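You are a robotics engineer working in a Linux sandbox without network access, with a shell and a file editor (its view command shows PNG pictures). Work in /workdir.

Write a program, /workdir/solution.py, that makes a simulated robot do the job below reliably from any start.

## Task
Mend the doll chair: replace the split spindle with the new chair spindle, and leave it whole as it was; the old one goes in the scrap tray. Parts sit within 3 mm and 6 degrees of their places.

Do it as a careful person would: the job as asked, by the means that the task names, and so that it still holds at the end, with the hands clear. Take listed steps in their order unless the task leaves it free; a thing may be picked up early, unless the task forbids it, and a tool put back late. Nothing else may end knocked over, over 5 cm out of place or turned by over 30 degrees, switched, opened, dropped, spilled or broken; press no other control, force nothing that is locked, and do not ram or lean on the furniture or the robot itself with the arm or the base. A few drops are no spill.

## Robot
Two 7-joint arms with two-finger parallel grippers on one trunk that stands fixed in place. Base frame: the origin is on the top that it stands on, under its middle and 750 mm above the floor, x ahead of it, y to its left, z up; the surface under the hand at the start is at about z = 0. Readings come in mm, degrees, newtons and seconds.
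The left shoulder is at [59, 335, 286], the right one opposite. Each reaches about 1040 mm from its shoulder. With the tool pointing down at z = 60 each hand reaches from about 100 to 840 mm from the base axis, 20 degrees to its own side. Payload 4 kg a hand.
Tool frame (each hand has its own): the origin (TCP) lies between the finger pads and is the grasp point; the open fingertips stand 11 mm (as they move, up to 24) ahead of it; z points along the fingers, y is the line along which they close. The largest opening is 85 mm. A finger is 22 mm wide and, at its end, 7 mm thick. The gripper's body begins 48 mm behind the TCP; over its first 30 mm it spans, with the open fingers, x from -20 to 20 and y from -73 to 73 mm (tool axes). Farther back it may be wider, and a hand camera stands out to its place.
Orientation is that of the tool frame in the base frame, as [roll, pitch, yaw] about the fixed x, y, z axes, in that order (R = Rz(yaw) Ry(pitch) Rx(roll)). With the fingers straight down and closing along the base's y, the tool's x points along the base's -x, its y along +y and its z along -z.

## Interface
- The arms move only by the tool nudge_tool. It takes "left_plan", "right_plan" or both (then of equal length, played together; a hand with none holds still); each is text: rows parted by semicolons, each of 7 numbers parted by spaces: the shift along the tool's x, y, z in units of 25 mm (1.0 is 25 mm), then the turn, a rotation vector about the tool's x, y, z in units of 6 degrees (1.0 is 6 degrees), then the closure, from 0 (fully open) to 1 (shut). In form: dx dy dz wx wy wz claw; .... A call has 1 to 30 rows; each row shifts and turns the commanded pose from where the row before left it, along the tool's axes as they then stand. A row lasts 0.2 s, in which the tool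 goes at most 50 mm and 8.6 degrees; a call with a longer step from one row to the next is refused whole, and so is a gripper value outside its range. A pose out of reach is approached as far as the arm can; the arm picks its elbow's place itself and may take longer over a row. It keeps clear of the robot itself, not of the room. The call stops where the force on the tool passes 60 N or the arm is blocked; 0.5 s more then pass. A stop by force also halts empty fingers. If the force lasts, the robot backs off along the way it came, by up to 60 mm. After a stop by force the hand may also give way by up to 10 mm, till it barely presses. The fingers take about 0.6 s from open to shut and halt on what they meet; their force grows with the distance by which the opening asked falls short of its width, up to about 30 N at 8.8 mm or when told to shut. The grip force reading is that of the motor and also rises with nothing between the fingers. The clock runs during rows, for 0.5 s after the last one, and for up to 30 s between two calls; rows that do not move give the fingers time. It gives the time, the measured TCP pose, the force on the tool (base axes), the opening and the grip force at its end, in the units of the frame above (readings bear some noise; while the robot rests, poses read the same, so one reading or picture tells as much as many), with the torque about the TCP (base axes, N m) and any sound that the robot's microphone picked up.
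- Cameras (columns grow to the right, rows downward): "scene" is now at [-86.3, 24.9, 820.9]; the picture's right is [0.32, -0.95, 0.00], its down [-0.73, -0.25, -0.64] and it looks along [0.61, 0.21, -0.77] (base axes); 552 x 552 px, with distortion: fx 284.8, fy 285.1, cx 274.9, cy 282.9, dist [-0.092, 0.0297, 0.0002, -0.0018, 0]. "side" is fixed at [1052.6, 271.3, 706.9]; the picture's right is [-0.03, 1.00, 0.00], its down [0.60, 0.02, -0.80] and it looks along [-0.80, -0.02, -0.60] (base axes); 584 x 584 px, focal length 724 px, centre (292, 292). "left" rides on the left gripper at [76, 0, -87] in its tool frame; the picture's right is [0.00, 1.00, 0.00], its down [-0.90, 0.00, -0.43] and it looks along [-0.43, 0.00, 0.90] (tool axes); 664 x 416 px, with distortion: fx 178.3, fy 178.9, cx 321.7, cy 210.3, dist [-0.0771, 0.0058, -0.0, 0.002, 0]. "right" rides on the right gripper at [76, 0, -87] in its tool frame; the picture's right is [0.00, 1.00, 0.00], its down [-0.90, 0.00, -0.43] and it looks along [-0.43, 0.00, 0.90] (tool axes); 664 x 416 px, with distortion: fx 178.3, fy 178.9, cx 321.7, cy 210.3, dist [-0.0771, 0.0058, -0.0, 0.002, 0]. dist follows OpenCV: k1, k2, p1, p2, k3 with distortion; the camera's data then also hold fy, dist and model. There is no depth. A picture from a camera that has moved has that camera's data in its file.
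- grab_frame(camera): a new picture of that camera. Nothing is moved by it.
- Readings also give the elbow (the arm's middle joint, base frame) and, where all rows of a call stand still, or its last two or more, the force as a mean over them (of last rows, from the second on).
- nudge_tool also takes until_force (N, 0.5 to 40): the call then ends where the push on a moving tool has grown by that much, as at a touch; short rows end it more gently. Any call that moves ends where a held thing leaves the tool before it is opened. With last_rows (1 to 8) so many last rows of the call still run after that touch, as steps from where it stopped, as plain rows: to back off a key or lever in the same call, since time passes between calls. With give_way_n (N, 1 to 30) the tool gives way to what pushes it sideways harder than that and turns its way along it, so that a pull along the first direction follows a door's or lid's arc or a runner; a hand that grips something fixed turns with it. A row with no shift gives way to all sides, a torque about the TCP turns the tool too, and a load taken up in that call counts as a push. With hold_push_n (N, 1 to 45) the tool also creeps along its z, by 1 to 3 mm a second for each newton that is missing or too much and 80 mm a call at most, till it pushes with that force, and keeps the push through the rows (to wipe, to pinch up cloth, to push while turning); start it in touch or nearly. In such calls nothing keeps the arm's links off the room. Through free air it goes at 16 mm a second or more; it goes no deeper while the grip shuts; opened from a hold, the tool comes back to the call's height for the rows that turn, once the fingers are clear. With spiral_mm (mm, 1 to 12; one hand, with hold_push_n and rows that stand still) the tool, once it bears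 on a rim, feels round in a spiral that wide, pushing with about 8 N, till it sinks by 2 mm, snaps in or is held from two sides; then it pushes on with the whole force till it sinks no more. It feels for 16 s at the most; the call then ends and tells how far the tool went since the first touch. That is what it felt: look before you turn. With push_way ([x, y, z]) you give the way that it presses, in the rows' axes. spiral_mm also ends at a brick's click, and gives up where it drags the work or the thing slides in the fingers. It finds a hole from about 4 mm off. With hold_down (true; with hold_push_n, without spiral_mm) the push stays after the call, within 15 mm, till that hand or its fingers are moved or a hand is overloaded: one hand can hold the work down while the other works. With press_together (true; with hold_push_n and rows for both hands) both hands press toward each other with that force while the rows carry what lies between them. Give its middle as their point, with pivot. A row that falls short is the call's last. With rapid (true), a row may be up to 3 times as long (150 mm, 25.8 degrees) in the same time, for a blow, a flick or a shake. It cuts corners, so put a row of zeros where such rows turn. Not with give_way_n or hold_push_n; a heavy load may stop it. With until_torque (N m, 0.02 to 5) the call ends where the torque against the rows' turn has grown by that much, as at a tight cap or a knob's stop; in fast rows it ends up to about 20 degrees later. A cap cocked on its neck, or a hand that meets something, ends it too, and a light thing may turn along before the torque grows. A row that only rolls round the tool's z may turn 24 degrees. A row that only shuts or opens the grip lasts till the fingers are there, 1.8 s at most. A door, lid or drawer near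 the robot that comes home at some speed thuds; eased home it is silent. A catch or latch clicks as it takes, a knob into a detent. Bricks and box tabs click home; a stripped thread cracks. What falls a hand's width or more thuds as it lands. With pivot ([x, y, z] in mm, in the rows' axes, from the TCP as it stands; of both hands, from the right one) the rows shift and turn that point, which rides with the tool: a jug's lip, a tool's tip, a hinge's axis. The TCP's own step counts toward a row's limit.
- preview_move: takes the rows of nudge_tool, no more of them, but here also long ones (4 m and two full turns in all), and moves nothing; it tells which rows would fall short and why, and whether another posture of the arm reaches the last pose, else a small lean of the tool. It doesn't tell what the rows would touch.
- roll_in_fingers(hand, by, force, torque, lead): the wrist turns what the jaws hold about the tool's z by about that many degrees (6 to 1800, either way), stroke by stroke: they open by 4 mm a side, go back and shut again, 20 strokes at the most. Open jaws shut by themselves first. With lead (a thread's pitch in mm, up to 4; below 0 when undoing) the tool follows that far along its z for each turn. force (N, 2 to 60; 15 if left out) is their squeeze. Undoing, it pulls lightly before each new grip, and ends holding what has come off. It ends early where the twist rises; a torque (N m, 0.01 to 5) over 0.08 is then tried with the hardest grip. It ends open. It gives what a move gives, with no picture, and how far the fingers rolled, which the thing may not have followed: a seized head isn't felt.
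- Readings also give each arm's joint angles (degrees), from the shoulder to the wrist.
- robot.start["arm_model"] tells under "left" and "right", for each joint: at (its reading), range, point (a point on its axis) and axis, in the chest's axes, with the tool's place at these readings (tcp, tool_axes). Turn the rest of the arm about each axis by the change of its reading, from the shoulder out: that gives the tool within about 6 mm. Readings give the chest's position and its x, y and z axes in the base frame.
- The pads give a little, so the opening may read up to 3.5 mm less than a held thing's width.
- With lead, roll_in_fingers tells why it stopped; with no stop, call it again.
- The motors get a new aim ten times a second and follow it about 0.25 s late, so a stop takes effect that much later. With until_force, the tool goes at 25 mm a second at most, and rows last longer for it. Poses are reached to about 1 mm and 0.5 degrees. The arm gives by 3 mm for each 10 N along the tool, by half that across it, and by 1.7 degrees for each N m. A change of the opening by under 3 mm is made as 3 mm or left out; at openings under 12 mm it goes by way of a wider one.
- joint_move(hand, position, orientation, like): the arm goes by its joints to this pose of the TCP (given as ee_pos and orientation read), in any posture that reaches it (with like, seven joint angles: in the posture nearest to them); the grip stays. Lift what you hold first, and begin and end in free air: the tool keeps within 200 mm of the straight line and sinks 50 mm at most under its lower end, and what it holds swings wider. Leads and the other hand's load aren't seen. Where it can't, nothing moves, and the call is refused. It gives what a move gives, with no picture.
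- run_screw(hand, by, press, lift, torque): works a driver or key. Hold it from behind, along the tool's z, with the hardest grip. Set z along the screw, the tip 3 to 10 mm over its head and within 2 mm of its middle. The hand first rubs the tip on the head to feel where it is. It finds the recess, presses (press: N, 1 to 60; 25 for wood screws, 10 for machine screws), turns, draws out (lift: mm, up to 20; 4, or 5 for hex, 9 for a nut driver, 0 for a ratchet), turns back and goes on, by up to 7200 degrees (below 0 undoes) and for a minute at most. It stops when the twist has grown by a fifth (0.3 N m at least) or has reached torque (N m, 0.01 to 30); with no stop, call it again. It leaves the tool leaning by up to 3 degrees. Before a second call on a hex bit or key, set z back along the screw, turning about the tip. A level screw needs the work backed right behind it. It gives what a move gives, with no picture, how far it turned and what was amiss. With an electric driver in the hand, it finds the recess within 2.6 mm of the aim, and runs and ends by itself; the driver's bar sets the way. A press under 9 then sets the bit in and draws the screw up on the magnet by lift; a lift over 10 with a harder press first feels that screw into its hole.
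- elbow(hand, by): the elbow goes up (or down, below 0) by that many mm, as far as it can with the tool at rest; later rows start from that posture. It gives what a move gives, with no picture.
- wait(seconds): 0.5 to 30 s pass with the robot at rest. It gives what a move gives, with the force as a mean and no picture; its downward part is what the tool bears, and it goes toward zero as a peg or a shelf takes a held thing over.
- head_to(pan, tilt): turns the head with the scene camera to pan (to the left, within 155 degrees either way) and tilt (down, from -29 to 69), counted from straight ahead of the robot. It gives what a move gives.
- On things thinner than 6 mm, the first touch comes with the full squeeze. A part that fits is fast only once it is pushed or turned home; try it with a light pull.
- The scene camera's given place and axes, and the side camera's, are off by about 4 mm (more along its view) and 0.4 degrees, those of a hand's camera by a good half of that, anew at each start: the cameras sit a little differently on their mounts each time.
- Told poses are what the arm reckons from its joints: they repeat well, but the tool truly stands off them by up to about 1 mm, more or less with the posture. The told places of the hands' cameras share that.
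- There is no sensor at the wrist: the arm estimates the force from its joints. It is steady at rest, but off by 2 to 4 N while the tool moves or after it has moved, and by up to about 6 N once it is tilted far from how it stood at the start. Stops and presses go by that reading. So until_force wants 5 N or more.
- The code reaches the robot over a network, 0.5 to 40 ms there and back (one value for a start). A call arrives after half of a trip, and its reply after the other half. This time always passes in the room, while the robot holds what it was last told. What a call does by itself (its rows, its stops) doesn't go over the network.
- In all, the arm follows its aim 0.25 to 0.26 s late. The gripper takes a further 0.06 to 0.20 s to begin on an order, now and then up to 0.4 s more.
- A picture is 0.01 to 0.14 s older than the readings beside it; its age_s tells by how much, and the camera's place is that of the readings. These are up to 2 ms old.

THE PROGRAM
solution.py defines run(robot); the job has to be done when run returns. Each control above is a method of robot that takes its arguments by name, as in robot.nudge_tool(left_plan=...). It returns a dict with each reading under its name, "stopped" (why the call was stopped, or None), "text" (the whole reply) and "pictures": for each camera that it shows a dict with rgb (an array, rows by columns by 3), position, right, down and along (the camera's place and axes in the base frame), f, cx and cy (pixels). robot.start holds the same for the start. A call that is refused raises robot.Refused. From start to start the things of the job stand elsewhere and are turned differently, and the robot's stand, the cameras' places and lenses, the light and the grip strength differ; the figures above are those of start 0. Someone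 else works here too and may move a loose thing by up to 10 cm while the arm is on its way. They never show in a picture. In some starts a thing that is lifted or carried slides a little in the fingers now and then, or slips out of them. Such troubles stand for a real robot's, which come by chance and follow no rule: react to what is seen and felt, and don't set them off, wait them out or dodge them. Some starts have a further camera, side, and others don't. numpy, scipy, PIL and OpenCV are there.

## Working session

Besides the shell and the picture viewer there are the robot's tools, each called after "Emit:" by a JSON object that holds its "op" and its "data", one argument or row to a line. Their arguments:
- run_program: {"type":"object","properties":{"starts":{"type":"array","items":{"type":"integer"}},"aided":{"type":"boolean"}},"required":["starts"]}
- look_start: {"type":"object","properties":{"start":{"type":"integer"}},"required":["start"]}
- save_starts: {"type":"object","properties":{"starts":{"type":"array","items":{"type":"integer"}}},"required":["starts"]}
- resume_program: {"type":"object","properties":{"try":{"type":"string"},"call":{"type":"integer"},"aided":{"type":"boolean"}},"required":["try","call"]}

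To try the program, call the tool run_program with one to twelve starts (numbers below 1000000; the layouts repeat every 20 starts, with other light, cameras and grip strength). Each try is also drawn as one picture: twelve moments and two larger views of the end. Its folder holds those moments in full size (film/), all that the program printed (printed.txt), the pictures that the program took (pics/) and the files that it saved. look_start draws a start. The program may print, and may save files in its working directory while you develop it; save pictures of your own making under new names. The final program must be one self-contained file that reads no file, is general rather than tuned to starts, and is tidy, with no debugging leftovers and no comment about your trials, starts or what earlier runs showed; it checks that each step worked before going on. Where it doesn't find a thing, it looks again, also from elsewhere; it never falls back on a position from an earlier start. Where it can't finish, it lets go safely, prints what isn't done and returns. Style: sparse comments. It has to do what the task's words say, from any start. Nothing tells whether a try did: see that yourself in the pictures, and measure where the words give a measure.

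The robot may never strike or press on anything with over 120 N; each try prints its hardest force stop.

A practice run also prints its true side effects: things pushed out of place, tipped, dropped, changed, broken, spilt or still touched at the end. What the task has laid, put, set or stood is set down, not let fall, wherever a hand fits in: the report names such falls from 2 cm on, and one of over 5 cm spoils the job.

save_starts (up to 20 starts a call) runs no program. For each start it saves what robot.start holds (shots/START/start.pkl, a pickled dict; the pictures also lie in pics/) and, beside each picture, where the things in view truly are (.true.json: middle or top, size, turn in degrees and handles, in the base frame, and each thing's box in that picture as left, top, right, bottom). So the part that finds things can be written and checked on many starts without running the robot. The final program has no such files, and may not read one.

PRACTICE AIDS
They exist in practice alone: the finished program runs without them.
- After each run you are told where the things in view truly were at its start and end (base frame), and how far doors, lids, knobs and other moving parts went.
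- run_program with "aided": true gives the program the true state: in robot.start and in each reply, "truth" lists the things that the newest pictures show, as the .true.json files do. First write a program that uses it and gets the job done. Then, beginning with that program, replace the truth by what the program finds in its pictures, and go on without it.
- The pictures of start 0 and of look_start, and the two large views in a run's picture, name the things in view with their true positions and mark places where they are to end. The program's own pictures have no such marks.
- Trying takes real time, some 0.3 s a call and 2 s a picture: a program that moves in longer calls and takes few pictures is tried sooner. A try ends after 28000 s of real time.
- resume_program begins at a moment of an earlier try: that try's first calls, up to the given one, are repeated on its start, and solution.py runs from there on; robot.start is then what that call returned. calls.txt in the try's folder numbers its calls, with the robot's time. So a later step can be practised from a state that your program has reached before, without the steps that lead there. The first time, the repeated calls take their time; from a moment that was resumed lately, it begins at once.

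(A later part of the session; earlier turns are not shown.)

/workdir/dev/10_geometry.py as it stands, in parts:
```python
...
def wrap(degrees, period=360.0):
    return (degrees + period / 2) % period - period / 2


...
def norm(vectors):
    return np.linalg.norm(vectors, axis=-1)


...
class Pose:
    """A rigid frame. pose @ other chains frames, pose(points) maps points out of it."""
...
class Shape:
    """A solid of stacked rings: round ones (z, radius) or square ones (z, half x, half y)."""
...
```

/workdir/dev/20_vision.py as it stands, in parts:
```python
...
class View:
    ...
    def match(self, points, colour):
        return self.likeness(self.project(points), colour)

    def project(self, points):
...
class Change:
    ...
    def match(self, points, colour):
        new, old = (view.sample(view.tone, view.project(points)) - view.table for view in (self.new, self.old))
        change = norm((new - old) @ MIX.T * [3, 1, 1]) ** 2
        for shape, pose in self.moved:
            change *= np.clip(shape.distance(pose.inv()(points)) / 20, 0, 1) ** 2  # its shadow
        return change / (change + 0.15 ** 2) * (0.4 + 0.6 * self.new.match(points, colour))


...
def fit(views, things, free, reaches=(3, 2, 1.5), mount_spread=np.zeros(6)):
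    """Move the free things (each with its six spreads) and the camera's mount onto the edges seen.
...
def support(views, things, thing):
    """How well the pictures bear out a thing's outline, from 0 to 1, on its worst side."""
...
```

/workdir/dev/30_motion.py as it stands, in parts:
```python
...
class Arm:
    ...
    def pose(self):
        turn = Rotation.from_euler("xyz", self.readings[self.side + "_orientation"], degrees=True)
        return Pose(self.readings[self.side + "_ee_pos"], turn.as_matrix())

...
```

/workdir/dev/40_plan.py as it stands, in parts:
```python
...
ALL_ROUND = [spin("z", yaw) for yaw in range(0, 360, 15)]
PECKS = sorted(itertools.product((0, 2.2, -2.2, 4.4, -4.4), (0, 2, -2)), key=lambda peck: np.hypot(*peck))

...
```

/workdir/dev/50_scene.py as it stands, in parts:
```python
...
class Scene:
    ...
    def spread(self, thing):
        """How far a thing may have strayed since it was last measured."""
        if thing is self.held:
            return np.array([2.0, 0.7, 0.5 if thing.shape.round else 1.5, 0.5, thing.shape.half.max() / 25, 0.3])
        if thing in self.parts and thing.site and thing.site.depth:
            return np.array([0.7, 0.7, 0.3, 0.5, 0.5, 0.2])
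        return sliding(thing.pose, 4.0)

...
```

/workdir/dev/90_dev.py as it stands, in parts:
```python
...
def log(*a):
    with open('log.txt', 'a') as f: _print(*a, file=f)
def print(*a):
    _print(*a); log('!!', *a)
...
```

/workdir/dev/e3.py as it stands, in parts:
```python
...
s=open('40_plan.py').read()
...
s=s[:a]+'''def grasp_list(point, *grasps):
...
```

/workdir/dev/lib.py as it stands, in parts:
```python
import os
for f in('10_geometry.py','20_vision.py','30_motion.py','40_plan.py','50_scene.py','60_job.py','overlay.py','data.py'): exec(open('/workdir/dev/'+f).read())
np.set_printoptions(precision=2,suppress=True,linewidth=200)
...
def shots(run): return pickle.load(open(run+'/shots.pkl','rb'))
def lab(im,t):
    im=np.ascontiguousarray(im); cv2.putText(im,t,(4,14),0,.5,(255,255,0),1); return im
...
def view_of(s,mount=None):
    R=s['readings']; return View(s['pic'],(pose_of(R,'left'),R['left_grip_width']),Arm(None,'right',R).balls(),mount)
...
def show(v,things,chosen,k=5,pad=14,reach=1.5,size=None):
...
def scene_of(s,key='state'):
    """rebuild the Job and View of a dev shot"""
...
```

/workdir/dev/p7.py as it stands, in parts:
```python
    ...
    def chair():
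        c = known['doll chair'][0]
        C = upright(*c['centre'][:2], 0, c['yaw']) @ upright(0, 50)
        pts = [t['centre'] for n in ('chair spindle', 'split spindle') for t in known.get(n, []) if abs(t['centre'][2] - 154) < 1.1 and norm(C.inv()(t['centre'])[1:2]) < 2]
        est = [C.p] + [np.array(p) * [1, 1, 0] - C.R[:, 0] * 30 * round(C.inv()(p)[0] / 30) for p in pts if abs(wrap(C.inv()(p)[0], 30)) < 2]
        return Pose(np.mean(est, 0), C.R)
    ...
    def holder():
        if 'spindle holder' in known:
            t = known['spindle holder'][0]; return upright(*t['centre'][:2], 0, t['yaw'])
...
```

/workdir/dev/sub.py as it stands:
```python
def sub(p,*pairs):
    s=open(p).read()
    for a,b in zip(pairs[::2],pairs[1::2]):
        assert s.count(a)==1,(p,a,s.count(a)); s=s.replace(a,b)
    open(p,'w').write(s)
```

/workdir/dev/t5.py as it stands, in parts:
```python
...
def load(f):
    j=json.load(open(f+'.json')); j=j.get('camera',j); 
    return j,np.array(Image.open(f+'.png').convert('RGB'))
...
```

```bash
cd /workdir/runs; sed -n 14,22p 033_start72/log.txt | cut -c1-150; cd ../dev; for r in 023 024 029 031; do python3 sm.py $r 30 | grep -E "^start|touches" | cut -c1-70 | grep -B1 touches | grep -v '^--'; done; cat g5.py; cat 20_vision.py
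```

```text
  ? detect spindle holder 8 False False [0. 0. 0.] 0 e  14s
  ? detect spindle holder 9 False False [0. 0. 0.] 0 e  15s
  ? detect spindle holder 10 False False [0. 0. 0.] 0 e  16s
  ? detect spindle holder 11 True 0.28 [ 26.1 547.2   0. ] 0 e  17s
  ? detect oil bottle 11 True 0.34 [407.5 169.3   0. ] 0 e  26s
step 69 271.9 finial  -> (-45, -71, 114.5) w 40.0 [-31  -6  40  82   5  93  -5]
    22 chair s0.58 d0.1/0.1 e[-0.3 -0.3  0. ]
  press [ 1.3  3.3 18.4] [278.7 532.6 124.7]
    23 chair s0.52 d0.0/0.0 e[-0.3 -0.3 -1. ] finia s0.48 d0.4/0.0 e[-0.7 -0.   0.5]
start37 ['end 334 455.7 cpu 43 mount [-1.2  2.8 -0.4]'] cha.30 fin.41 
       5 touches in step 222 327.6 crest rail held -> (0, 0, 218) w 20
start58 ['end 305 455.0 cpu 58 mount [-0.4 -2.   3.8]'] cha.31 fin.25 
       5 touches in step 243 373.0 finial held -> (-60, 0, 242.5) w 20
# offline survey check
exec(open('lib.py').read())
import sys,time
S=shots('/workdir/runs/'+sys.argv[1]); j,v,E=scene_of(S[5]); V=[]
for s in S[:5]:
    v=view_of(s,j.mount); v.table=s['table']; V.append(v)
for t in j.tray,j.holder,j.bottle:
    b=t.pose; t.lost=True; t0=time.time(); print(t.name,j.detect(V,t,WORK_AREA,500),t.pose.gap(b)[0],time.time()-t0)


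MIX = np.array([[1, -1.45, 0.45], [0, 1, -1], [1 / 3, 1 / 3, 1 / 3]])
COLOURS = {  # against the table, logarithmic: redness and yellowness, their spreads, range of lightness
    "maple": ([-0.03, 0.05], [0.03, 0.09], [0.2, 1.0]),
    "split": ([0.03, 0.0], [0.05, 0.08], [-0.7, -0.15]),
    "split, lying": ([0.015, -0.005], [0.04, 0.07], [-0.25, 0.15]),
    "walnut": ([0.09, 0.05], [0.045, 0.08], [-1.1, -0.25]),
    "cherry": ([0.17, 0.12], [0.045, 0.08], [-0.3, 0.3]),
    "oak": ([0.02, 0.16], [0.03, 0.05], [0.0, 0.45]),
    "amber": ([0.16, 0.24], [0.06, 0.1], [-1.1, -0.45]),
    "black": ([-0.02, -0.13], [0.03, 0.06], [-0.9, -0.2]),
    "table": ([0.0, 0.0], [0.03, 0.05], [-0.3, 0.2]),
    "red": ([0.65, -0.02], [0.2, 0.12], [-1.0, 0.0]),
}


def colour_of(shape, pose):
    return "split, lying" if shape is SPLIT and pose.lean > 45 else shape.colour


def lattice(middle, reach, step):
    line = np.arange(-(reach // step), reach // step + 1) * step
    return np.stack(np.meshgrid(middle[0] + line, middle[1] + line, [0.0]), -1)[:, :, 0]


def fingertip(opening):
    """How far the fingertips stand ahead of the TCP."""
    return float(np.interp(opening, [0, 21, 43, 65, 85], [24.4, 24.0, 22.0, 17.5, 11.0]))


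def in_gripper(points, opening):
    """Which points, in tool axes, lie in the fingers, their links or the gripper's body."""
    x, y, z = np.abs(points[..., 0]), np.abs(points[..., 1]), points[..., 2]
    tip, gap = fingertip(opening), opening / 2
    pads = (z < tip + 2) & (x < 13) & (y > gap - 0.5) & (y < gap + 10 + 0.4 * (tip - z))
    links = (z < tip - 30) & (x < 21) & (y < 78) & (y > np.interp(z, [-48, tip - 30], [5, gap]))
    body = ((z < -46) & (x < 22) & (y < 75)) | ((z < -70) & (np.hypot(x, y) < 42))
    return (z > -150) & (pads | links | body)


class View:
    """One picture with its camera, and what of the robot stands in its way."""

    def __init__(self, picture, grip=None, balls=(), mount=None):
        self.rgb = picture["rgb"].astype(np.float32) + 12
        axes = np.column_stack([picture["right"], picture["down"], picture["along"]])
        self.told = Pose(picture["position"], Rotation.from_matrix(axes).as_matrix())
        self.camera = self.told @ (mount or Pose())
        self.focal = np.array([picture["f"], picture.get("fy", picture["f"])])
        self.centre = np.array([picture["cx"], picture["cy"]]) - 0.5
        self.dist = picture.get("dist", np.zeros(5))
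        self.grip, self.balls = grip, np.reshape(balls, (-1, 4))
        self.tone = np.log(cv2.GaussianBlur(self.rgb, (0, 0), 0.6))
        self.ceiling = np.percentile(self.tone, 99.9, (0, 1))
        self.table = None

    def balance(self, table, bodies):
        """Take the table's colour as the reference, given what it was before, if known."""
        spots = lattice(self.camera(300 * UP), 200 if table is None else 400, 12).reshape(-1, 3)
        tones = self.sample(self.tone, self.project(spots[self.sees(spots, bodies)]))
        if table is not None:
            tones = tones[norm((tones - table) @ MIX[:2].T * [2, 1]) < 0.08]
        self.table = np.linalg.solve(MIX, np.median(tones @ MIX.T, 0)) if len(tones) > 30 else table

    def likeness(self, pixels, colour):
        """How like a colour the pixels are. A channel near saturation may truly be higher."""
        hue, spread, lightness = COLOURS[colour]
        tones = self.sample(self.tone, pixels)
        ideal = self.table + np.linalg.solve(MIX, [*hue, 0])
        room = np.interp(tones - self.ceiling, [-0.3, -0.12, -0.02], [0, 0.08, 0.5])
        misses = (np.clip(ideal + (tones - ideal)[..., 2:], tones, tones + room) - ideal) @ MIX.T
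        misses[..., 2] -= np.clip(misses[..., 2], *lightness)
        return np.exp(-norm(misses / [*spread, 0.14]) ** 2 / 4)

    def match(self, points, colour):
        return self.likeness(self.project(points), colour)

    def project(self, points):
        local = self.camera.inv()(points)
        x, y = np.moveaxis(local[..., :2] / np.maximum(local[..., 2:], 1.0), -1, 0)
        k1, k2, p1, p2, k3 = self.dist
        r = np.minimum(x * x + y * y, 8.0)
        scale = 1 + r * (k1 + r * (k2 + r * k3))
        bent = [x * scale + 2 * p1 * x * y + p2 * (r + 2 * x * x),
                y * scale + 2 * p2 * x * y + p1 * (r + 2 * y * y)]
        return np.stack(bent, -1) * self.focal + self.centre

    @staticmethod
    def sample(image, pixels):
        grid = np.resize(pixels, (pixels.size // 512 + 1, 256, 2)).astype(np.float32)
        found = cv2.remap(image, grid, None, cv2.INTER_LINEAR, borderMode=cv2.BORDER_REPLICATE)
        return found.reshape(-1, 3)[:pixels.size // 2].reshape(*pixels.shape[:-1], 3)

    def sees(self, points, bodies=(), margin=-0.25):
        """Which points are in the picture, with neither the robot nor one of bodies before them."""
        pixels = self.project(points)
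        seen = np.all((pixels > 3) & (pixels < np.array(self.rgb.shape[1::-1]) - 4), -1)
        rays = points - self.camera.p
        depth = norm(rays)
        rays = rays / depth[:, None]
        seen &= rays @ self.camera.R[:, 2] > 0.4
        for *centre, radius in self.balls:
            reach = centre - self.camera.p
            nearest = np.clip(rays @ reach, 0, depth)
            seen &= norm(nearest[:, None] * rays - reach) > radius
        if self.grip:
            tool, opening = self.grip
            some = np.flatnonzero(seen & (pixels[:, 1] > self.centre[1]))
            steps = np.minimum(np.arange(30.0, 175.0, 5.0), depth[some, None])
            path = tool.inv()(self.camera.p + steps[..., None] * rays[some, None])
            seen[some] = ~in_gripper(path, opening).any(1)
        for shape, pose in bodies:
            reach = pose.p - self.camera.p
            some = np.flatnonzero(seen & (norm(np.cross(rays, reach)) < norm(shape.half) + margin + 1))
            steps = (rays[some] @ reach)[:, None] + np.linspace(-1, 1, 64) * norm(shape.half)
            steps = np.minimum(steps, depth[some, None] - 1)
            path = pose.inv()(self.camera.p + steps[..., None] * rays[some, None])
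            seen[some] = shape.distance(path).min(1, initial=np.inf) > margin
        return seen

    def outline(self, bodies, index):
        """A body's visible silhouette: its points and their outward normals in the picture."""
        shape, pose = bodies[index]
        local, tangents, outward = shape.outline(pose.inv()(self.camera.p), 1.5 / self.focal[0])
        points = pose(local)
        pixels = self.project(points)
        along = self.project(pose(local + 0.1 * tangents)) - pixels
        normals = along[:, ::-1] * [1, -1] / (norm(along)[:, None] + 1e-9)
        away = self.project(pose(local + 0.1 * outward)) - pixels
        normals *= np.sign(np.sum(normals * away, 1))[:, None]
        seen = self.sees(points, bodies)
        return points[seen], normals[seen]

    def shaded(self, points):
        """Which points lie between the fingers, where it is too dark to tell colours."""
        tool, opening = self.grip
        x, y, z = tool.inv()(points).T
        return (np.abs(x) < 25) & (np.abs(y) < opening / 2 + 2) & (z < fingertip(opening) - 8)

    def edges(self, points, normals, colour, reach):
        """How many pixels along each normal a body of that colour ends, and how sure that is."""
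        pixels = self.project(points)
        steps = np.arange(-reach - 1.5, reach + 1.6, 0.5)
        lines = pixels[:, None] + steps[:, None] * normals[:, None]
        beside = 0.8 * normals[:, None, ::-1] * [1, -1]
        profile = sum(self.sample(self.rgb, lines + k * beside) for k in (-1, 0, 1)) / 3
        profile = profile / np.exp(self.table) @ MIX.T * [3, 1, 1]
        rise = norm(profile[:, 3:] + profile[:, 2:-1] - profile[:, 1:-2] - profile[:, :-3]) / 2
        rise = (rise[:, 1:] + rise[:, :-1]) / 2
        before, at, after = rise[:, :-2], rise[:, 1:-1], rise[:, 2:]
        like = self.likeness(lines, colour)
        inner, outer = like[:, :-6], like[:, 6:]
        sure = ((at >= before) & (at > after)) * at ** 2 / (at ** 2 + 0.07 ** 2)
        sure *= np.maximum((0.15 + 0.85 * inner) * np.clip(0.6 + inner - outer, 0.1, 1),
                           0.6 * self.shaded(points)[:, None])
        shifts = steps[3:-3] + 0.25 * (after - before) / np.maximum(2 * at - before - after, 1e-6)
        best = np.arange(len(pixels)), np.argmax(sure * np.exp(-(steps[3:-3] / reach) ** 2), 1)
        return np.clip(shifts[best], -reach, reach), sure[best]

    def pulls(self, points, normals):
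        """Pixels gained along each normal for a millimetre along each base axis."""
        here = self.project(points)
        return np.stack([np.sum((self.project(points + axis / 10) - here) * normals, 1) * 10
                         for axis in np.eye(3)], 1)


class Change:
    """Two pictures from one place, which match a colour only where they differ for no known reason."""

    def __init__(self, new, old, old_bodies, moved):
        self.new, self.old, self.old_bodies, self.moved = new, old, old_bodies, moved

    def sees(self, points, bodies):
        return (self.new.sees(points, bodies) & self.old.sees(points, self.old_bodies)
                & self.new.sees(points, self.moved, margin=5))

    def match(self, points, colour):
        new, old = (view.sample(view.tone, view.project(points)) - view.table for view in (self.new, self.old))
        change = norm((new - old) @ MIX.T * [3, 1, 1]) ** 2
        for shape, pose in self.moved:
            change *= np.clip(shape.distance(pose.inv()(points)) / 20, 0, 1) ** 2  # its shadow
        return change / (change + 0.15 ** 2) * (0.4 + 0.6 * self.new.match(points, colour))


def sliding(pose, spread):
    """The six spreads of a thing that may slide and turn on a level top."""
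    return np.r_[np.hypot(*pose.R[:2]) * spread, np.abs(pose.R[2]) * spread / 2]


def levers(frame, points, pulls):
    return np.c_[pulls @ frame.R, np.radians(np.cross(points - frame.p, pulls)) @ frame.R]


def evidence(view, things, chosen, reach):
    """For each chosen thing's shapes: outline points, their normals, the edges' offsets and weights."""
    owners = [thing for thing in things for _ in thing.pieces]
    bodies = [body for thing in things for body in thing.bodies()]
    for index, owner in enumerate(owners):
        if any(owner.rides(thing) for thing in chosen):
            points, normals = view.outline(bodies, index)
            if len(points):
                yield owner, points, normals, *view.edges(points, normals, colour_of(*bodies[index]), reach)


def fit(views, things, free, reaches=(3, 2, 1.5), mount_spread=np.zeros(6)):
    """Move the free things (each with its six spreads) and the camera's mount onto the edges seen.

    Blur makes an outline look a little wider or narrower, which is solved for as well.
    """
    spread = np.concatenate([*free.values(), mount_spread, np.full(len(free), 0.3)])
    total, kept = np.zeros(len(spread)), 6 * len(free) + 6
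    for reach in reaches:
        rows, misses, weights = [], [], []
        for view in views:
            for owner, points, normals, shifts, sure in evidence(view, things, free, reach):
                pulls = view.pulls(points, normals)
                rows.append(np.hstack([*(levers(thing.pose, points, pulls) * owner.rides(thing) for thing in free),
                                       -levers(view.camera, points, pulls),
                                       np.tile([owner is thing for thing in free], (len(points), 1))]))
                misses.append(shifts)
                weights.append(sure)
        if not rows:
            return
        rows, misses, weights = np.vstack(rows) * spread, np.concatenate(misses), np.concatenate(weights)
        step = np.zeros(len(spread))
        for scale in np.geomspace(reach, 0.3 + reach / 8, 6):
            trust = weights / (1 + ((misses - rows @ step) / scale) ** 2) ** 2
            step = np.linalg.solve(rows.T @ (trust[:, None] * rows) + np.eye(len(spread)),
                                   rows.T @ (trust * misses) - total)
        total[:kept] += step[:kept]
        *moves, remount = (step * spread)[:kept].reshape(-1, 6)
        for thing, move in zip(free, moves):
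            thing.local = thing.local.stepped(move)
        for view in views:
            view.camera = view.camera.stepped(remount)


def support(views, things, thing):
    """How well the pictures bear out a thing's outline, from 0 to 1, on its worst side."""
    weights, ways = [np.zeros(0)], [np.zeros((0, 2))]
    for view in views:
        for _, points, normals, shifts, sure in evidence(view, things, [thing], 1.5):
            weights.append(sure * np.exp(-shifts ** 2 / 1.5))
            ways.append(view.pulls(points, normals)[:, :2])
    weights, ways = np.concatenate(weights), np.vstack(ways)
    facing = (ways @ np.array([flat(a)[:2] for a in range(0, 180, 15)]).T / norm(ways)[:, None]) ** 4
    mean = weights.sum() / (len(weights) + 6)
    return float(np.min((weights @ facing + 6 * mean) / (facing.sum(0) + 6)))


def sweep(views, bodies, others, middle, reach, step, count):
    """The likeliest places for bodies that keep their heights and turn about z, each with its contrast."""
    grid = lattice(middle, reach, step)
    size = max(norm(pose.p[:2]) + norm(shape.half) for shape, pose in bodies) + 10
    patch = lattice([0, 0], size, step)
    cuts = [(shape, pose, colour_of(shape, pose), round(pose(along * UP)[2], 1)) for shape, pose in bodies
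            for along in ((-40, 0, 40) if 45 < pose.lean < 85 else [0])]
    layers = {}
    for colour, height in {cut[2:] for cut in cuts}:
        spots = (grid + height * UP).reshape(-1, 3)
        total, seen = np.zeros(len(spots)), np.zeros(len(spots))
        for view in views:
            some = view.sees(spots, others)
            total[some] += view.match(spots[some], colour)
            seen += some
        layers[colour, height] = (total / (seen + 0.2)).reshape(grid.shape[:2]).astype(np.float32)
    scores, yaws = [], np.arange(0, 360, np.clip(np.degrees(1.5 * step / size), 4, 15))
    for yaw in yaws:
        kernels, weights = dict.fromkeys(layers, 0.0), []
        for shape, pose, colour, height in cuts:
            local = (upright(0, 0, 0, yaw) @ pose).inv()(patch + height * UP)
            distance = shape.distance(local, hollow=False)
            core, rim = distance < 0, (distance > 3) & (distance < 10)
            weights.append(np.sqrt(core.sum()))
            kernels[colour, height] += weights[-1] * (core / core.sum() - 0.7 * rim / rim.sum())
        scores.append(sum(cv2.filter2D(layers[key], -1, kernel) for key, kernel in kernels.items()) / sum(weights))
    scores, found = np.array(scores), []
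    for _ in range(count):
        turn, row, column = np.unravel_index(np.argmax(scores), scores.shape)
        found.append((scores[turn, row, column], upright(*grid[row, column, :2], 0, yaws[turn])))
        scores[:, norm(grid - grid[row, column]) < 15] = -np.inf
    return found
```

```bash
cd /workdir/dev; export OMP_NUM_THREADS=1; sed -n 30,60p lib.py; cat 10_geometry.py | sed -n 60,202p
```

```text
    W['tray']=Thing('tray',(TRAY,upright(0,0,15))); W['holder']=Thing('holder',(HOLDER,upright(0,0,10)),(HOLDER_TOP,upright(0,0,19.2)))
    for n,sh,car,p in(('split',SPLIT,c,(0,0,154)),('rail',RAIL,c,(0,0,218)),('f0',FINIAL,c,(-60,0,242.5)),('f1',FINIAL,c,(60,0,242.5)),('new',SPINDLE,W['holder'],(0,0,71))):
        W[n]=t=Thing(n,sh); t.carrier,t.local=car,upright(*p)
    return W
def known(W): return [t for t in W.values() if all(x.local is not None for x in W.values() if t.rides(x))]
def true_layout(T):
    g=lambda n:[t for t in T if t['name']==n]
    C,t,h=layout(T); 
    pts=[(C.inv()(x['centre']),x['centre']) for n in('chair spindle','split spindle','walnut finial','crest rail') for x in g(n) if x['centre'][2]>140]
    A=np.array([[30*round(l[0]/30),0] for l,p in pts]+[[0,-50]]); B=np.array([p[:2] for l,p in pts]+[g('doll chair')[0]['centre'][:2]])
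    a,b=A-A.mean(0),B-B.mean(0); yaw=np.degrees(np.arctan2((a[:,0]*b[:,1]-a[:,1]*b[:,0]).sum(),(a*b).sum()))
    yaw=C.yaw+np.clip(wrap(yaw-C.yaw),-.5,.5)
    return dict(chair=upright(*(B.mean(0)-spin('z',yaw)[:2,:2]@A.mean(0)),0,yaw),tray=upright(*t.p[:2],0,t.yaw),holder=upright(*h.p[:2],0,h.yaw))
def show(v,things,chosen,k=5,pad=14,reach=1.5,size=None):
    E=list(evidence(v,things,chosen,reach)); 
    if not E: return np.zeros((50,50,3),np.uint8)
    a=np.vstack([v.project(e[1]) for e in E]); x0,y0=np.maximum(a.min(0)-pad,0).astype(int); x1,y1=(a.max(0)+pad).astype(int)
    if size: k=min(size/(x1-x0),size/(y1-y0))
    im=cv2.resize((v.rgb-12).astype(np.uint8)[y0:y1,x0:x1],None,fx=k,fy=k,interpolation=cv2.INTER_CUBIC)
    for o,P,n,sh,su in E:
        for q,nn,d,w in zip(v.project(P),n,sh,su):
            f=lambda q:tuple(np.round((q-[x0,y0]+.5)*k-.5).astype(int).tolist())
            col=(0,200,0) if w>.5 else (0,0,255) if w>.2 else (255,0,255)
            cv2.circle(im,f(q),1,col,-1); 
            if w>.2: cv2.line(im,f(q),f(q+d*nn),col,1)
    return im
class Fake:
    def __init__(s,R): s.start=R
def scene_of(s,key='state'):
    """rebuild the Job and View of a dev shot"""
    j=Job(Fake(s['readings'])); every=[j.chair,j.tray,j.holder,*j.parts,j.bottle]
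    def moved(self, shift):
        return Pose(self.p + shift, self.R)

    def stepped(self, six):
        """Shifted and turned in its own axes."""
        return self @ Pose(six[:3], Rotation.from_rotvec(six[3:], degrees=True).as_matrix())

    def gap(self, other):
        """Distance and angle to another frame."""
        turn = Rotation.from_matrix(self.R.T @ other.R).magnitude()
        return float(norm(self.p - other.p)), float(np.degrees(turn))

    @property
    def yaw(self):
        return bearing(self.R[:, 0])

    @property
    def lean(self):
        return angle(self.R[:, 2], UP * np.sign(self.R[2, 2] + 1e-9))


def upright(x, y, z=0.0, yaw=0.0):
    return Pose([x, y, z], spin("z", yaw))


def chain(start, end, radius):
    """Spheres (x, y, z, radius) along a line."""
    count = int(norm(np.subtract(end, start)) / radius) + 2
    return np.c_[np.linspace(start, end, count), np.full(count, radius)]


def placed(pose, balls):
    return np.c_[pose(balls[:, :3]), balls[:, 3]]


def clearance(balls, others):
    """How far a set of spheres, or each of a stack of sets, keeps from others."""
    gaps = (cdist(balls[..., :3].reshape(-1, 3), others[:, :3]) - others[:, 3]).min(1)
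    return np.min(gaps.reshape(balls.shape[:-1]) - balls[..., 3], -1)


class Shape:
    """A solid of stacked rings: round ones (z, radius) or square ones (z, half x, half y)."""

    def __init__(self, colour, rings, wall=0.0):
        self.colour, self.wall = colour, wall
        self.rings = rings = np.array(rings, float)
        self.round = rings.shape[1] == 2
        if self.round:
            outline = np.array([flat(a)[:2] for a in range(0, 360, 15)])
        else:
            outline = np.array([[1, 1], [-1, 1], [-1, -1], [1, -1]])
        self.half = np.r_[np.broadcast_to(rings[:, 1:].max(0), 2), np.abs(rings[:, 0]).max()]
        grid = np.array([np.c_[outline * ring[1:], np.full(len(outline), ring[0])] for ring in rings])
        ahead = np.roll(grid, -1, 1)
        sides = np.cross(ahead[:-1] - grid[:-1], grid[1:] - grid[:-1])
        cap = np.broadcast_to(UP, (1, len(outline), 3))
        faces = np.concatenate([-cap, sides, cap])

        def joined(around, along):
            return np.concatenate([around.reshape(-1, 3), along.reshape(-1, 3)])

        self.starts, self.ends = joined(grid, grid[:-1]), joined(ahead, grid[1:])
        self.faces = joined(faces[:-1], sides), joined(faces[1:], np.roll(sides, 1, 1))

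    def distance(self, points, hollow=True):
        """About how far points are from the surface; below 0 inside."""
        x, y, z = np.moveaxis(points, -1, 0)
        wide, long = (np.interp(z, self.rings[:, 0], self.rings[:, k]) for k in (1, -1))
        sides = [np.hypot(x, y) - wide] if self.round else [np.abs(x) - wide, np.abs(y) - long]
        over = np.stack([*sides, np.abs(z) - self.half[2]], -1)
        distance = norm(np.maximum(over, 0)) + np.minimum(over.max(-1), 0)
        if self.wall and hollow:
            return np.maximum(distance, np.minimum(-np.maximum(*sides), z + self.half[2]) - self.wall)
        return distance

    def balls(self):
        """Spheres along the longest axis."""
        radius = self.half.min() * (1 if self.round else 1.5)
        end = np.eye(3)[np.argmax(self.half)] * (self.half.max() - radius / 2)
        return chain(-end, end, radius)

    def outline(self, eye, spacing):
        """Points on the silhouette seen from eye, their tangents and outward directions."""
        ray = eye - self.starts
        first, second = (np.sum(normal * ray, 1) > 0 for normal in self.faces)
        edges = np.flatnonzero(first != second)
        spans = (self.ends - self.starts)[edges]
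        seen = np.cumsum(norm(np.cross(spans, ray[edges])) / norm(ray[edges]) ** 2)
        marks = np.arange(spacing / 2, seen[-1], spacing)
        where = np.interp(marks, np.r_[0, seen], np.arange(len(seen) + 1))
        index = where.astype(int)
        outward = sum(f[edges] / norm(f[edges])[:, None] for f in self.faces)
        points = self.starts[edges][index] + (where - index)[:, None] * spans[index]
        return points, (spans / norm(spans)[:, None])[index], outward[index]


def mirrored(rings):
    return [(-z, *size) for z, *size in reversed(rings)] + list(rings)


SPINDLE_RINGS = mirrored([(8, 7), (39, 4.7), (45, 6), (51, 6), (51.1, 3.6), (56, 3.6), (63, 1.7)])
SPINDLE = Shape("maple", SPINDLE_RINGS)
SPLIT = Shape("split", SPINDLE_RINGS)
FINIAL = Shape("walnut", [(-11.5, 10.2), (3.6, 10.5), (11.5, 4.8)])
RAIL = Shape("cherry", mirrored([(13, 78, 10)]))
SEAT = Shape("maple", mirrored([(5.5, 78, 70), (7.5, 76, 68)]))
POST = Shape("maple", [(-70, 8), (-38, 9.5), (32, 8), (32.1, 4.5), (66, 4.5), (70, 2.5)])
LEGS = Shape("maple", mirrored([(44, 78, 70)]))
TRAY = Shape("red", mirrored([(13.5, 42.5, 82.5), (15, 41, 81)]), wall=5)
HOLDER = Shape("oak", mirrored([(8.5, 26, 26), (10, 24.5, 24.5)]))
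HOLDER_TOP = Shape("oak", mirrored([(0.2, 25.4, 25.4)]))
BOTTLE = [(Shape("amber", mirrored([(8, 17)])), upright(0, 0, 8)),
          (Shape("maple", mirrored([(14, 17.5)])), upright(0, 0, 30)),
          (Shape("amber", [(-14, 17), (0, 17), (14, 8)]), upright(0, 0, 58)),
          (Shape("black", mirrored([(8, 10.5)])), upright(0, 0, 81))]


class Thing:
    """Shapes fixed to one frame, which may ride on another thing or in a hand."""

    def __init__(self, name, *pieces):
        self.name = name
        self.pieces = [piece if isinstance(piece, tuple) else (piece, Pose()) for piece in pieces]
        self.shape = self.pieces[0][0]
        self.carrier, self.local, self.lost = None, Pose(), True
        self.likely, self.sure = 0.2, 0.28  # the support that shows it where expected, and at a new place

    @property
    def pose(self):
        return self.carrier.pose @ self.local if self.carrier else self.local

    def put(self, pose, carrier=None):
        self.carrier, self.local = carrier, carrier.pose.inv() @ pose if carrier else pose

    def rides(self, other):
        return self is other or (isinstance(self.carrier, Thing) and self.carrier.rides(other))

    def bodies(self):
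        return [(shape, self.pose @ place) for shape, place in self.pieces]

    def variants(self, pose):
        return [pose]
```

```bash
cd /workdir/dev; export OMP_NUM_THREADS=1; sed -n 61,80p lib.py; cat > k1.py <<'EOF'
# aim errors at threading, in the tool frame
exec(open('lib.py').read())
import sys,re
out={}
for run in sorted(sum([glob.glob(f'/workdir/runs/{r}_*') for r in sys.argv[1:]],[])):
    try: L=open(run+'/log.txt').read().split('\nstep ')
    except: continue
    S=shots(run)
    for blk in L:
        m=re.match(r'\d+ [\d.]+ (finial|crest rail|new spindle) held -> \((-?\d+), 0, (242.5|218|154)',blk)
        if not m: continue
        ms=[l for l in blk.split('\n') if re.match(r' +\d+ chair.*\*',l)]
        touches=len([l for l in blk.split('\n') if 'touch' in l and 'snap' not in l])
        if not ms: continue
        k=int(ms[-1].split()[0]); s=S[k]
        j,v,E=scene_of(s,'after'); part=j.held
        if not part: continue
        e=[np.array(x.split(),float) for x in re.findall(r'e\[([^\]]*)\]',ms[-1])]
        if len(e)<2: continue
        T=j.left.pose
        name=m[1]+m[2]
        try: C=true_layout2(s['truth'])
        except Exception: C=None
        rel=(e[1]-e[0])@T.R
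        out.setdefault(name,[]).append((run[-11:],touches,e[0]@T.R,e[1]@T.R,rel,wrap(T.yaw-j.chair.pose.yaw),part.local.p))
for name,r in out.items():
    print(name,len(r),'chair',np.mean([x[2] for x in r],0),np.std([x[2] for x in r],0),'part',np.mean([x[3] for x in r],0),np.std([x[3] for x in r],0),'rel',np.mean([x[4] for x in r],0),np.std([x[4] for x in r],0),'local',np.mean([x[6] for x in r],0))
    for x in r:
        if x[1]>1 or norm(x[4][:2])>1.6: print('   ',*x[:2],x[2],x[3],x[4],round(x[5]),x[6])
EOF
python3 k1.py 023 024 029 033
```

```text
    for t,(p,R,c,lost,site) in zip(every,s.get(key) or s['state']):
        t.local=Pose(p,R); t.carrier=j.left if c=='left' else None if c is None else every[c]; t.lost=lost
        if hasattr(t,'sites'): t.site=None if site is None else t.sites[site]
    j.mount=Pose(*s['mount']); v=view_of(s,j.mount); v.table=j.table=s['table']
    return j,v,every
new spindle0 37 chair [-0.04  0.15 -0.  ] [0.95 0.75 0.01] part [-0.39  0.15  0.14] [0.62 0.51 0.49] rel [-0.36 -0.    0.14] [0.62 0.53 0.49] local [ 0.23 -0.02 56.03]
    024_start47 1 [ 1.11 -0.12 -0.  ] [-0.34  0.62  0.1 ] [-1.45  0.74  0.11] -150 [ 1.07  0.27 56.04]
    033_start69 1 [ 0.03  2.69 -0.01] [-0.47  1.13  0.5 ] [-0.51 -1.57  0.51] -150 [-1.32  0.15 55.99]
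crest rail0 38 chair [-0.16  0.01 -0.01] [0.8  0.81 0.02] part [ 0.02 -0.08  0.22] [0.55 0.55 2.34] rel [ 0.18 -0.1   0.23] [0.66 0.6  2.35] local [ 0.18  0.02 18.29]
    023_start37 5 [-0.84  0.36 -0.09] [ 1.35 -1.04 14.22] [ 2.19 -1.4  14.31] 0 [ 6.29  1.11 20.22]
    033_start72 2 [-1.25 -0.08 -0.  ] [ 0.1  -0.49  0.1 ] [ 1.35 -0.41  0.1 ] 0 [-0.54  0.14 18.35]
    033_start77 2 [-0.16 -0.74  0.  ] [ 0.01  0.36 -0.  ] [ 0.17  1.1  -0.  ] 1 [-0.69  0.   18.12]
finial-60 37 chair [ 0.01 -0.01 -0.  ] [0.89 0.61 0.  ] part [ 0.69 -0.06 -0.18] [0.69 0.41 0.48] rel [ 0.68 -0.06 -0.18] [0.47 0.53 0.48] local [-0.24  0.01 15.54]
    024_start41 1 [-1.02  0.37  0.  ] [ 0.09 -0.8   0.8 ] [ 1.11 -1.17  0.8 ] -135 [ 0.53  0.17 15.6 ]
    029_start58 5 [-1.72 -0.55  0.01] [ 0.1  -0.76  0.2 ] [ 1.81 -0.2   0.19] -45 [-0.12 -0.36 15.49]
    033_start67 5 [-1.    0.03  0.01] [ 0.5   0.09 -0.7 ] [ 1.5   0.06 -0.71] -45 [-0.24 -0.18 15.46]
    033_start68 3 [ 0.05  0.22 -0.  ] [ 0.84  0.81 -0.2 ] [ 0.79  0.59 -0.2 ] -46 [-0.82 -0.11 15.44]
    033_start70 5 [-0.98  0.41 -0.  ] [ 0.09 -0.4   0.2 ] [ 1.07 -0.81  0.2 ] -45 [ 0.43 -0.09 15.61]
    033_start77 5 [-0.64  0.2   0.  ] [ 0.07  0.21 -0.7 ] [ 0.7   0.01 -0.7 ] -45 [-0.56 -0.03 15.48]
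finial60 37 chair [ 0.16  0.12 -0.  ] [0.9  0.62 0.  ] part [ 0.65 -0.04 -0.1 ] [0.69 0.49 0.49] rel [ 0.48 -0.16 -0.1 ] [0.58 0.4  0.49] local [-0.2  -0.04 15.56]
    029_start57 1 [-0.13  0.18 -0.  ] [ 1.46 -0.28 -1.1 ] [ 1.59 -0.46 -1.1 ] -45 [ 0.18  0.05 15.55]
    033_start70 1 [-0.45  0.45  0.  ] [ 1.25  0.17 -0.5 ] [ 1.7  -0.27 -0.5 ] -45 [-0.38 -0.32 15.54]
```

```bash
cd /workdir/dev; export OMP_NUM_THREADS=1; cat > k2.py <<'EOF'
exec(open('lib.py').read())
import sys,re
D=[]
for run in sorted(sum([glob.glob(f'/workdir/runs/{r}_*') for r in ('029','033')],[])):
    for s in shots(run):
        if s['tag']=='confirm chair,finial' and 'things' in s:
            j,v,E=scene_of(s,'after'); f=E[s['things'][1]]
            tr=[np.array(x['centre'],float) for x in s['truth'] if x['name']=='walnut finial']
            if not tr: continue
            t=min(tr,key=lambda p:norm(p-f.pose.p))
            if norm(t-f.pose.p)<4: D.append((s,t,'held' if f is j.held else 'peg' if f.pose.p[2]>200 else 'seat'))
pickle.dump(D,open('/tmp/fin.pkl','wb')); print(len(D))
ims=[]
for s,t,kind in [d for d in D if d[2]=='held'][3::23][:4]+[d for d in D if d[2]!='held'][3::37][:4]:
    j,v,E=scene_of(s,'after'); f=E[s['things'][1]]
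    im=show(v,j.things,[f],size=360); o=np.zeros((362,362,3),np.uint8); o[:im.shape[0],:im.shape[1]]=im; ims.append(lab(o,kind))
from PIL import Image
Image.fromarray(np.vstack([np.hstack(ims[:4]),np.hstack(ims[4:8])])).save('/workdir/pics/d2.png')
EOF
python3 k2.py
```

```text
393
```

View /workdir/pics/d2.png

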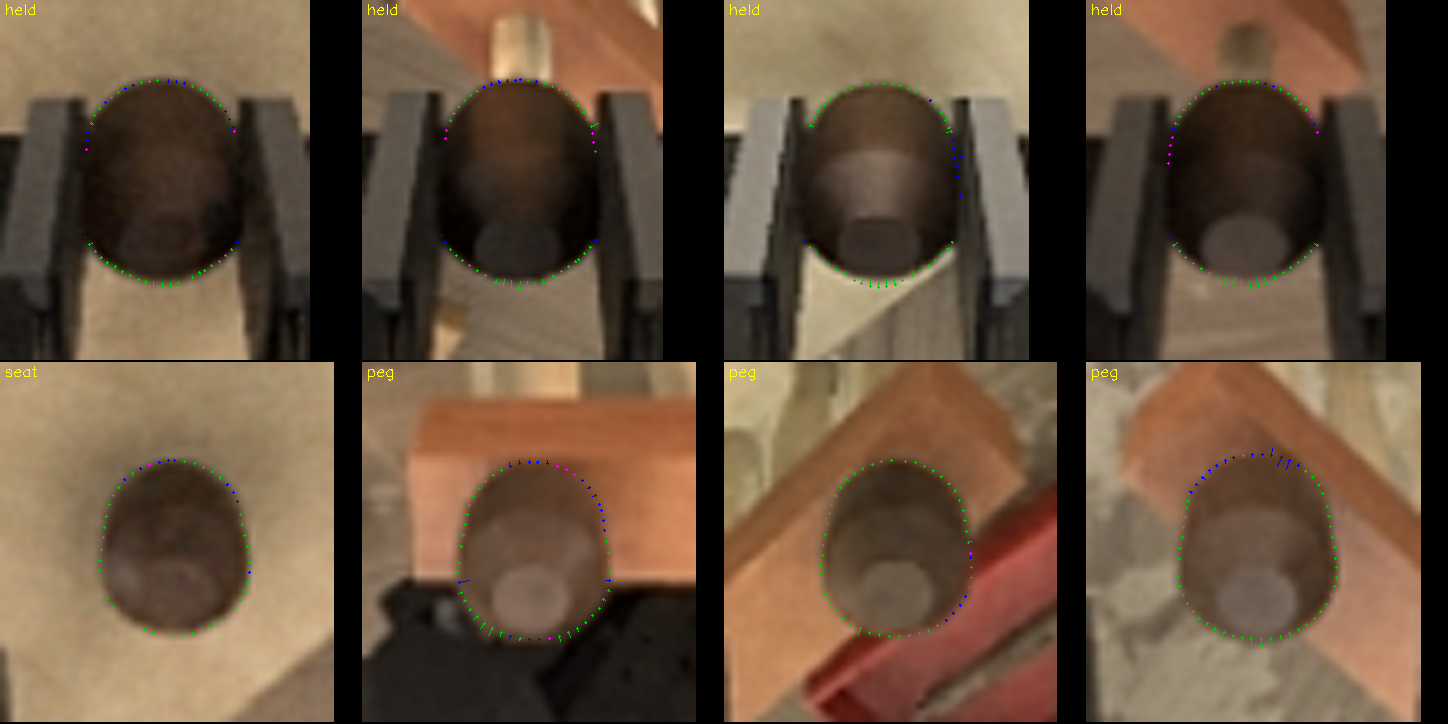

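```bash
cd /workdir/dev; export OMP_NUM_THREADS=1; cat > k3.py <<'EOF'
exec(open('lib.py').read())
import sys
D=pickle.load(open('/tmp/fin.pkl','rb'))[int(sys.argv[1])%2::2]
SC=[]
for s,t,kind in D:
    j,v,E=scene_of(s,'after'); SC.append((j,v,E[s['things'][1]],t,kind))
for rings in eval(sys.argv[2]):
    sh=Shape('walnut',rings); R={}
    for j,v,f,t,kind in SC:
        b=f.local; f.pieces=[(sh,Pose())]
        fit([v],j.things,{f:j.spread(f)},(2.5,1.5))
        T=j.left.pose
        t=t.copy(); 
        R.setdefault(kind,[]).append([*((t-f.pose.p)@T.R),support([v],j.things,f)]); f.local=b
    print(rings); 
    print('   ',*[f'{k} {np.mean(r,0)} sd{np.std(r,0)[0]:.2f}' for k,r in R.items()],flush=True)
EOF
python3 k3.py 0 "[[(-11.5,10.2),(3.6,10.5),(11.5,4.8)],[(-11.5,10.2),(4.6,10.5),(11.5,4.8)],[(-11.5,10.2),(5.5,10.5),(11.5,4.8)],[(-11.5,9.2),(-10.5,10.4),(3.6,10.5),(11.5,4.8)],[(-11.5,9.6),(4.6,10.5),(11.5,4.8)]]"
```

```text
[(-11.5, 10.2), (3.6, 10.5), (11.5, 4.8)]
    peg [ 0.5   0.08 -0.3   0.5 ] sd0.54 held [ 0.62  0.04 -0.22  0.41] sd0.63 seat [ 0.41 -0.07 -0.49  0.62] sd0.59
[(-11.5, 10.2), (4.6, 10.5), (11.5, 4.8)]
    peg [ 0.24  0.08 -0.34  0.49] sd0.55 held [ 0.4   0.03 -0.31  0.38] sd0.65 seat [ 0.07 -0.07 -0.48  0.58] sd0.58
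[(-11.5, 10.2), (5.5, 10.5), (11.5, 4.8)]
    peg [ 0.01  0.08 -0.37  0.46] sd0.56 held [ 0.18  0.01 -0.38  0.33] sd0.65 seat [-0.36 -0.07 -0.46  0.51] sd0.60
[(-11.5, 9.2), (-10.5, 10.4), (3.6, 10.5), (11.5, 4.8)]
    peg [ 0.47  0.08 -0.3   0.5 ] sd0.54 held [ 0.38  0.04 -0.21  0.43] sd0.63 seat [ 0.35 -0.06 -0.48  0.62] sd0.60
[(-11.5, 9.6), (4.6, 10.5), (11.5, 4.8)]
    peg [ 0.01  0.09 -0.35  0.5 ] sd0.54 held [-0.05  0.03 -0.24  0.37] sd0.64 seat [-0.23 -0.05 -0.46  0.62] sd0.59
```

```bash
cd /workdir/dev; export OMP_NUM_THREADS=1; python3 k3.py 1 "[[(-11.5,10.2),(3.6,10.5),(11.5,4.8)],[(-11.5,9.0),(-10,10.3),(4.2,10.5),(11.5,4.8)],[(-11.5,9.0),(-10,10.5),(4.2,10.5),(11.5,5.2)],[(-11.5,8.6),(-9.5,10.3),(4.2,10.3),(11.5,5.2)],[(-11.5,9.0),(-10,10),(4.5,10),(11.5,5.2)],[(-11.5,9.6),(4,10.5),(11.5,5.2)]]"
```

```text
[(-11.5, 10.2), (3.6, 10.5), (11.5, 4.8)]
    peg [ 0.54 -0.02 -0.28  0.51] sd0.65 held [ 0.52 -0.01 -0.21  0.4 ] sd0.78 seat [ 0.34 -0.03 -0.5   0.63] sd0.54
[(-11.5, 9.0), (-10, 10.3), (4.2, 10.5), (11.5, 4.8)]
    peg [ 0.25 -0.02 -0.31  0.51] sd0.65 held [-0.05 -0.01 -0.21  0.41] sd0.76 seat [-0.06 -0.02 -0.5   0.63] sd0.55
[(-11.5, 9.0), (-10, 10.5), (4.2, 10.5), (11.5, 5.2)]
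    peg [ 0.34 -0.02 -0.31  0.5 ] sd0.65 held [ 0.03 -0.02 -0.23  0.43] sd0.76 seat [ 0.05 -0.02 -0.5   0.62] sd0.54
[(-11.5, 8.6), (-9.5, 10.3), (4.2, 10.3), (11.5, 5.2)]
    peg [ 0.3  -0.03 -0.3   0.49] sd0.65 held [-0.25 -0.01 -0.2   0.39] sd0.75 seat [-0.02 -0.02 -0.5   0.63] sd0.54
[(-11.5, 9.0), (-10, 10), (4.5, 10), (11.5, 5.2)]
    peg [ 0.29 -0.04 -0.29  0.46] sd0.66 held [-0.3  -0.02 -0.19  0.33] sd0.74 seat [-0.02 -0.04 -0.5   0.6 ] sd0.54
[(-11.5, 9.6), (4, 10.5), (11.5, 5.2)]
    peg [ 0.19 -0.02 -0.31  0.5 ] sd0.65 held [-0.07 -0.01 -0.21  0.37] sd0.75 seat [-0.14 -0.01 -0.5   0.63] sd0.54
```

```bash
cd /workdir/dev; export OMP_NUM_THREADS=1; python3 - <<'EOF'
from sub import sub
sub('10_geometry.py','[(-11.5, 10.2), (3.6, 10.5), (11.5, 4.8)]','[(-11.5, 9), (-10, 10.4), (4.2, 10.5), (11.5, 5)]')
sub('40_plan.py','(0, 2.2, -2.2, 4.4, -4.4), (0, 2, -2))','(0, 2, -2, 4, -4), (0, 2.1, -2.1))')
EOF
cat > k4.py <<'EOF'
exec(open('lib.py').read())
from PIL import Image
S=shots('/workdir/runs/033_start72'); ims=[]
j,v,E=scene_of(S[22]); V=[]
for k in list(range(11))+[21]:
    s=S[k]; v=view_of(s,j.mount); v.table=s['table']; 
    sup=support([v],j.things,j.holder); px=v.project(j.holder.pose([[0,0,20]]))[0]
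    im=np.pad((v.rgb-12).astype(np.uint8),((0,0),(0,0),(0,0))).copy(); cv2.circle(im,tuple(np.clip(px,-999,999).astype(int).tolist()),25,(255,0,0),1)
    ims.append(lab(cv2.resize(im,None,fx=.6,fy=.6,interpolation=cv2.INTER_AREA),f'{k} {sup:.2f}'))
Image.fromarray(np.vstack([np.hstack(ims[i:i+4]) for i in (0,4,8)])).save('/workdir/pics/d2.png')
EOF
python3 k4.py; grep -h -E "detect (spindle h|scrap|chair)" ../runs/0{23,24,29,33}_*/log.txt | awk '{print $3,$4,$5,$6,$7}' | sed 's/ \[.*//' | awk '{if($1=="chair")print $1,$2,$3; else print $1,$3,$4}' | sort | uniq -c;  grep -h -E "detect (spindle h)" ../runs/0{23,24,29,33}_*/log.txt | grep True | awk '{print $7}' | sort | tr '\n' ' '
```

```text
     44 chair 2 True
      4 chair 3 True
     39 scrap 5 True
      2 spindle 10 False
      1 spindle 11 False
      1 spindle 11 True
      3 spindle 5 False
     36 spindle 5 True
      2 spindle 7 False
      1 spindle 7 True
      2 spindle 8 False
      2 spindle 9 False
0.28 0.3 0.32 0.32 0.33 0.33 0.34 0.35 0.35 0.35 0.35 0.36 0.36 0.37 0.37 0.38 0.38 0.39 0.39 0.4 0.4 0.41 0.41 0.41 0.42 0.42 0.43 0.43 0.43 0.43 0.44 0.46 0.46 0.47 0.48 0.48 0.5 0.53 
```

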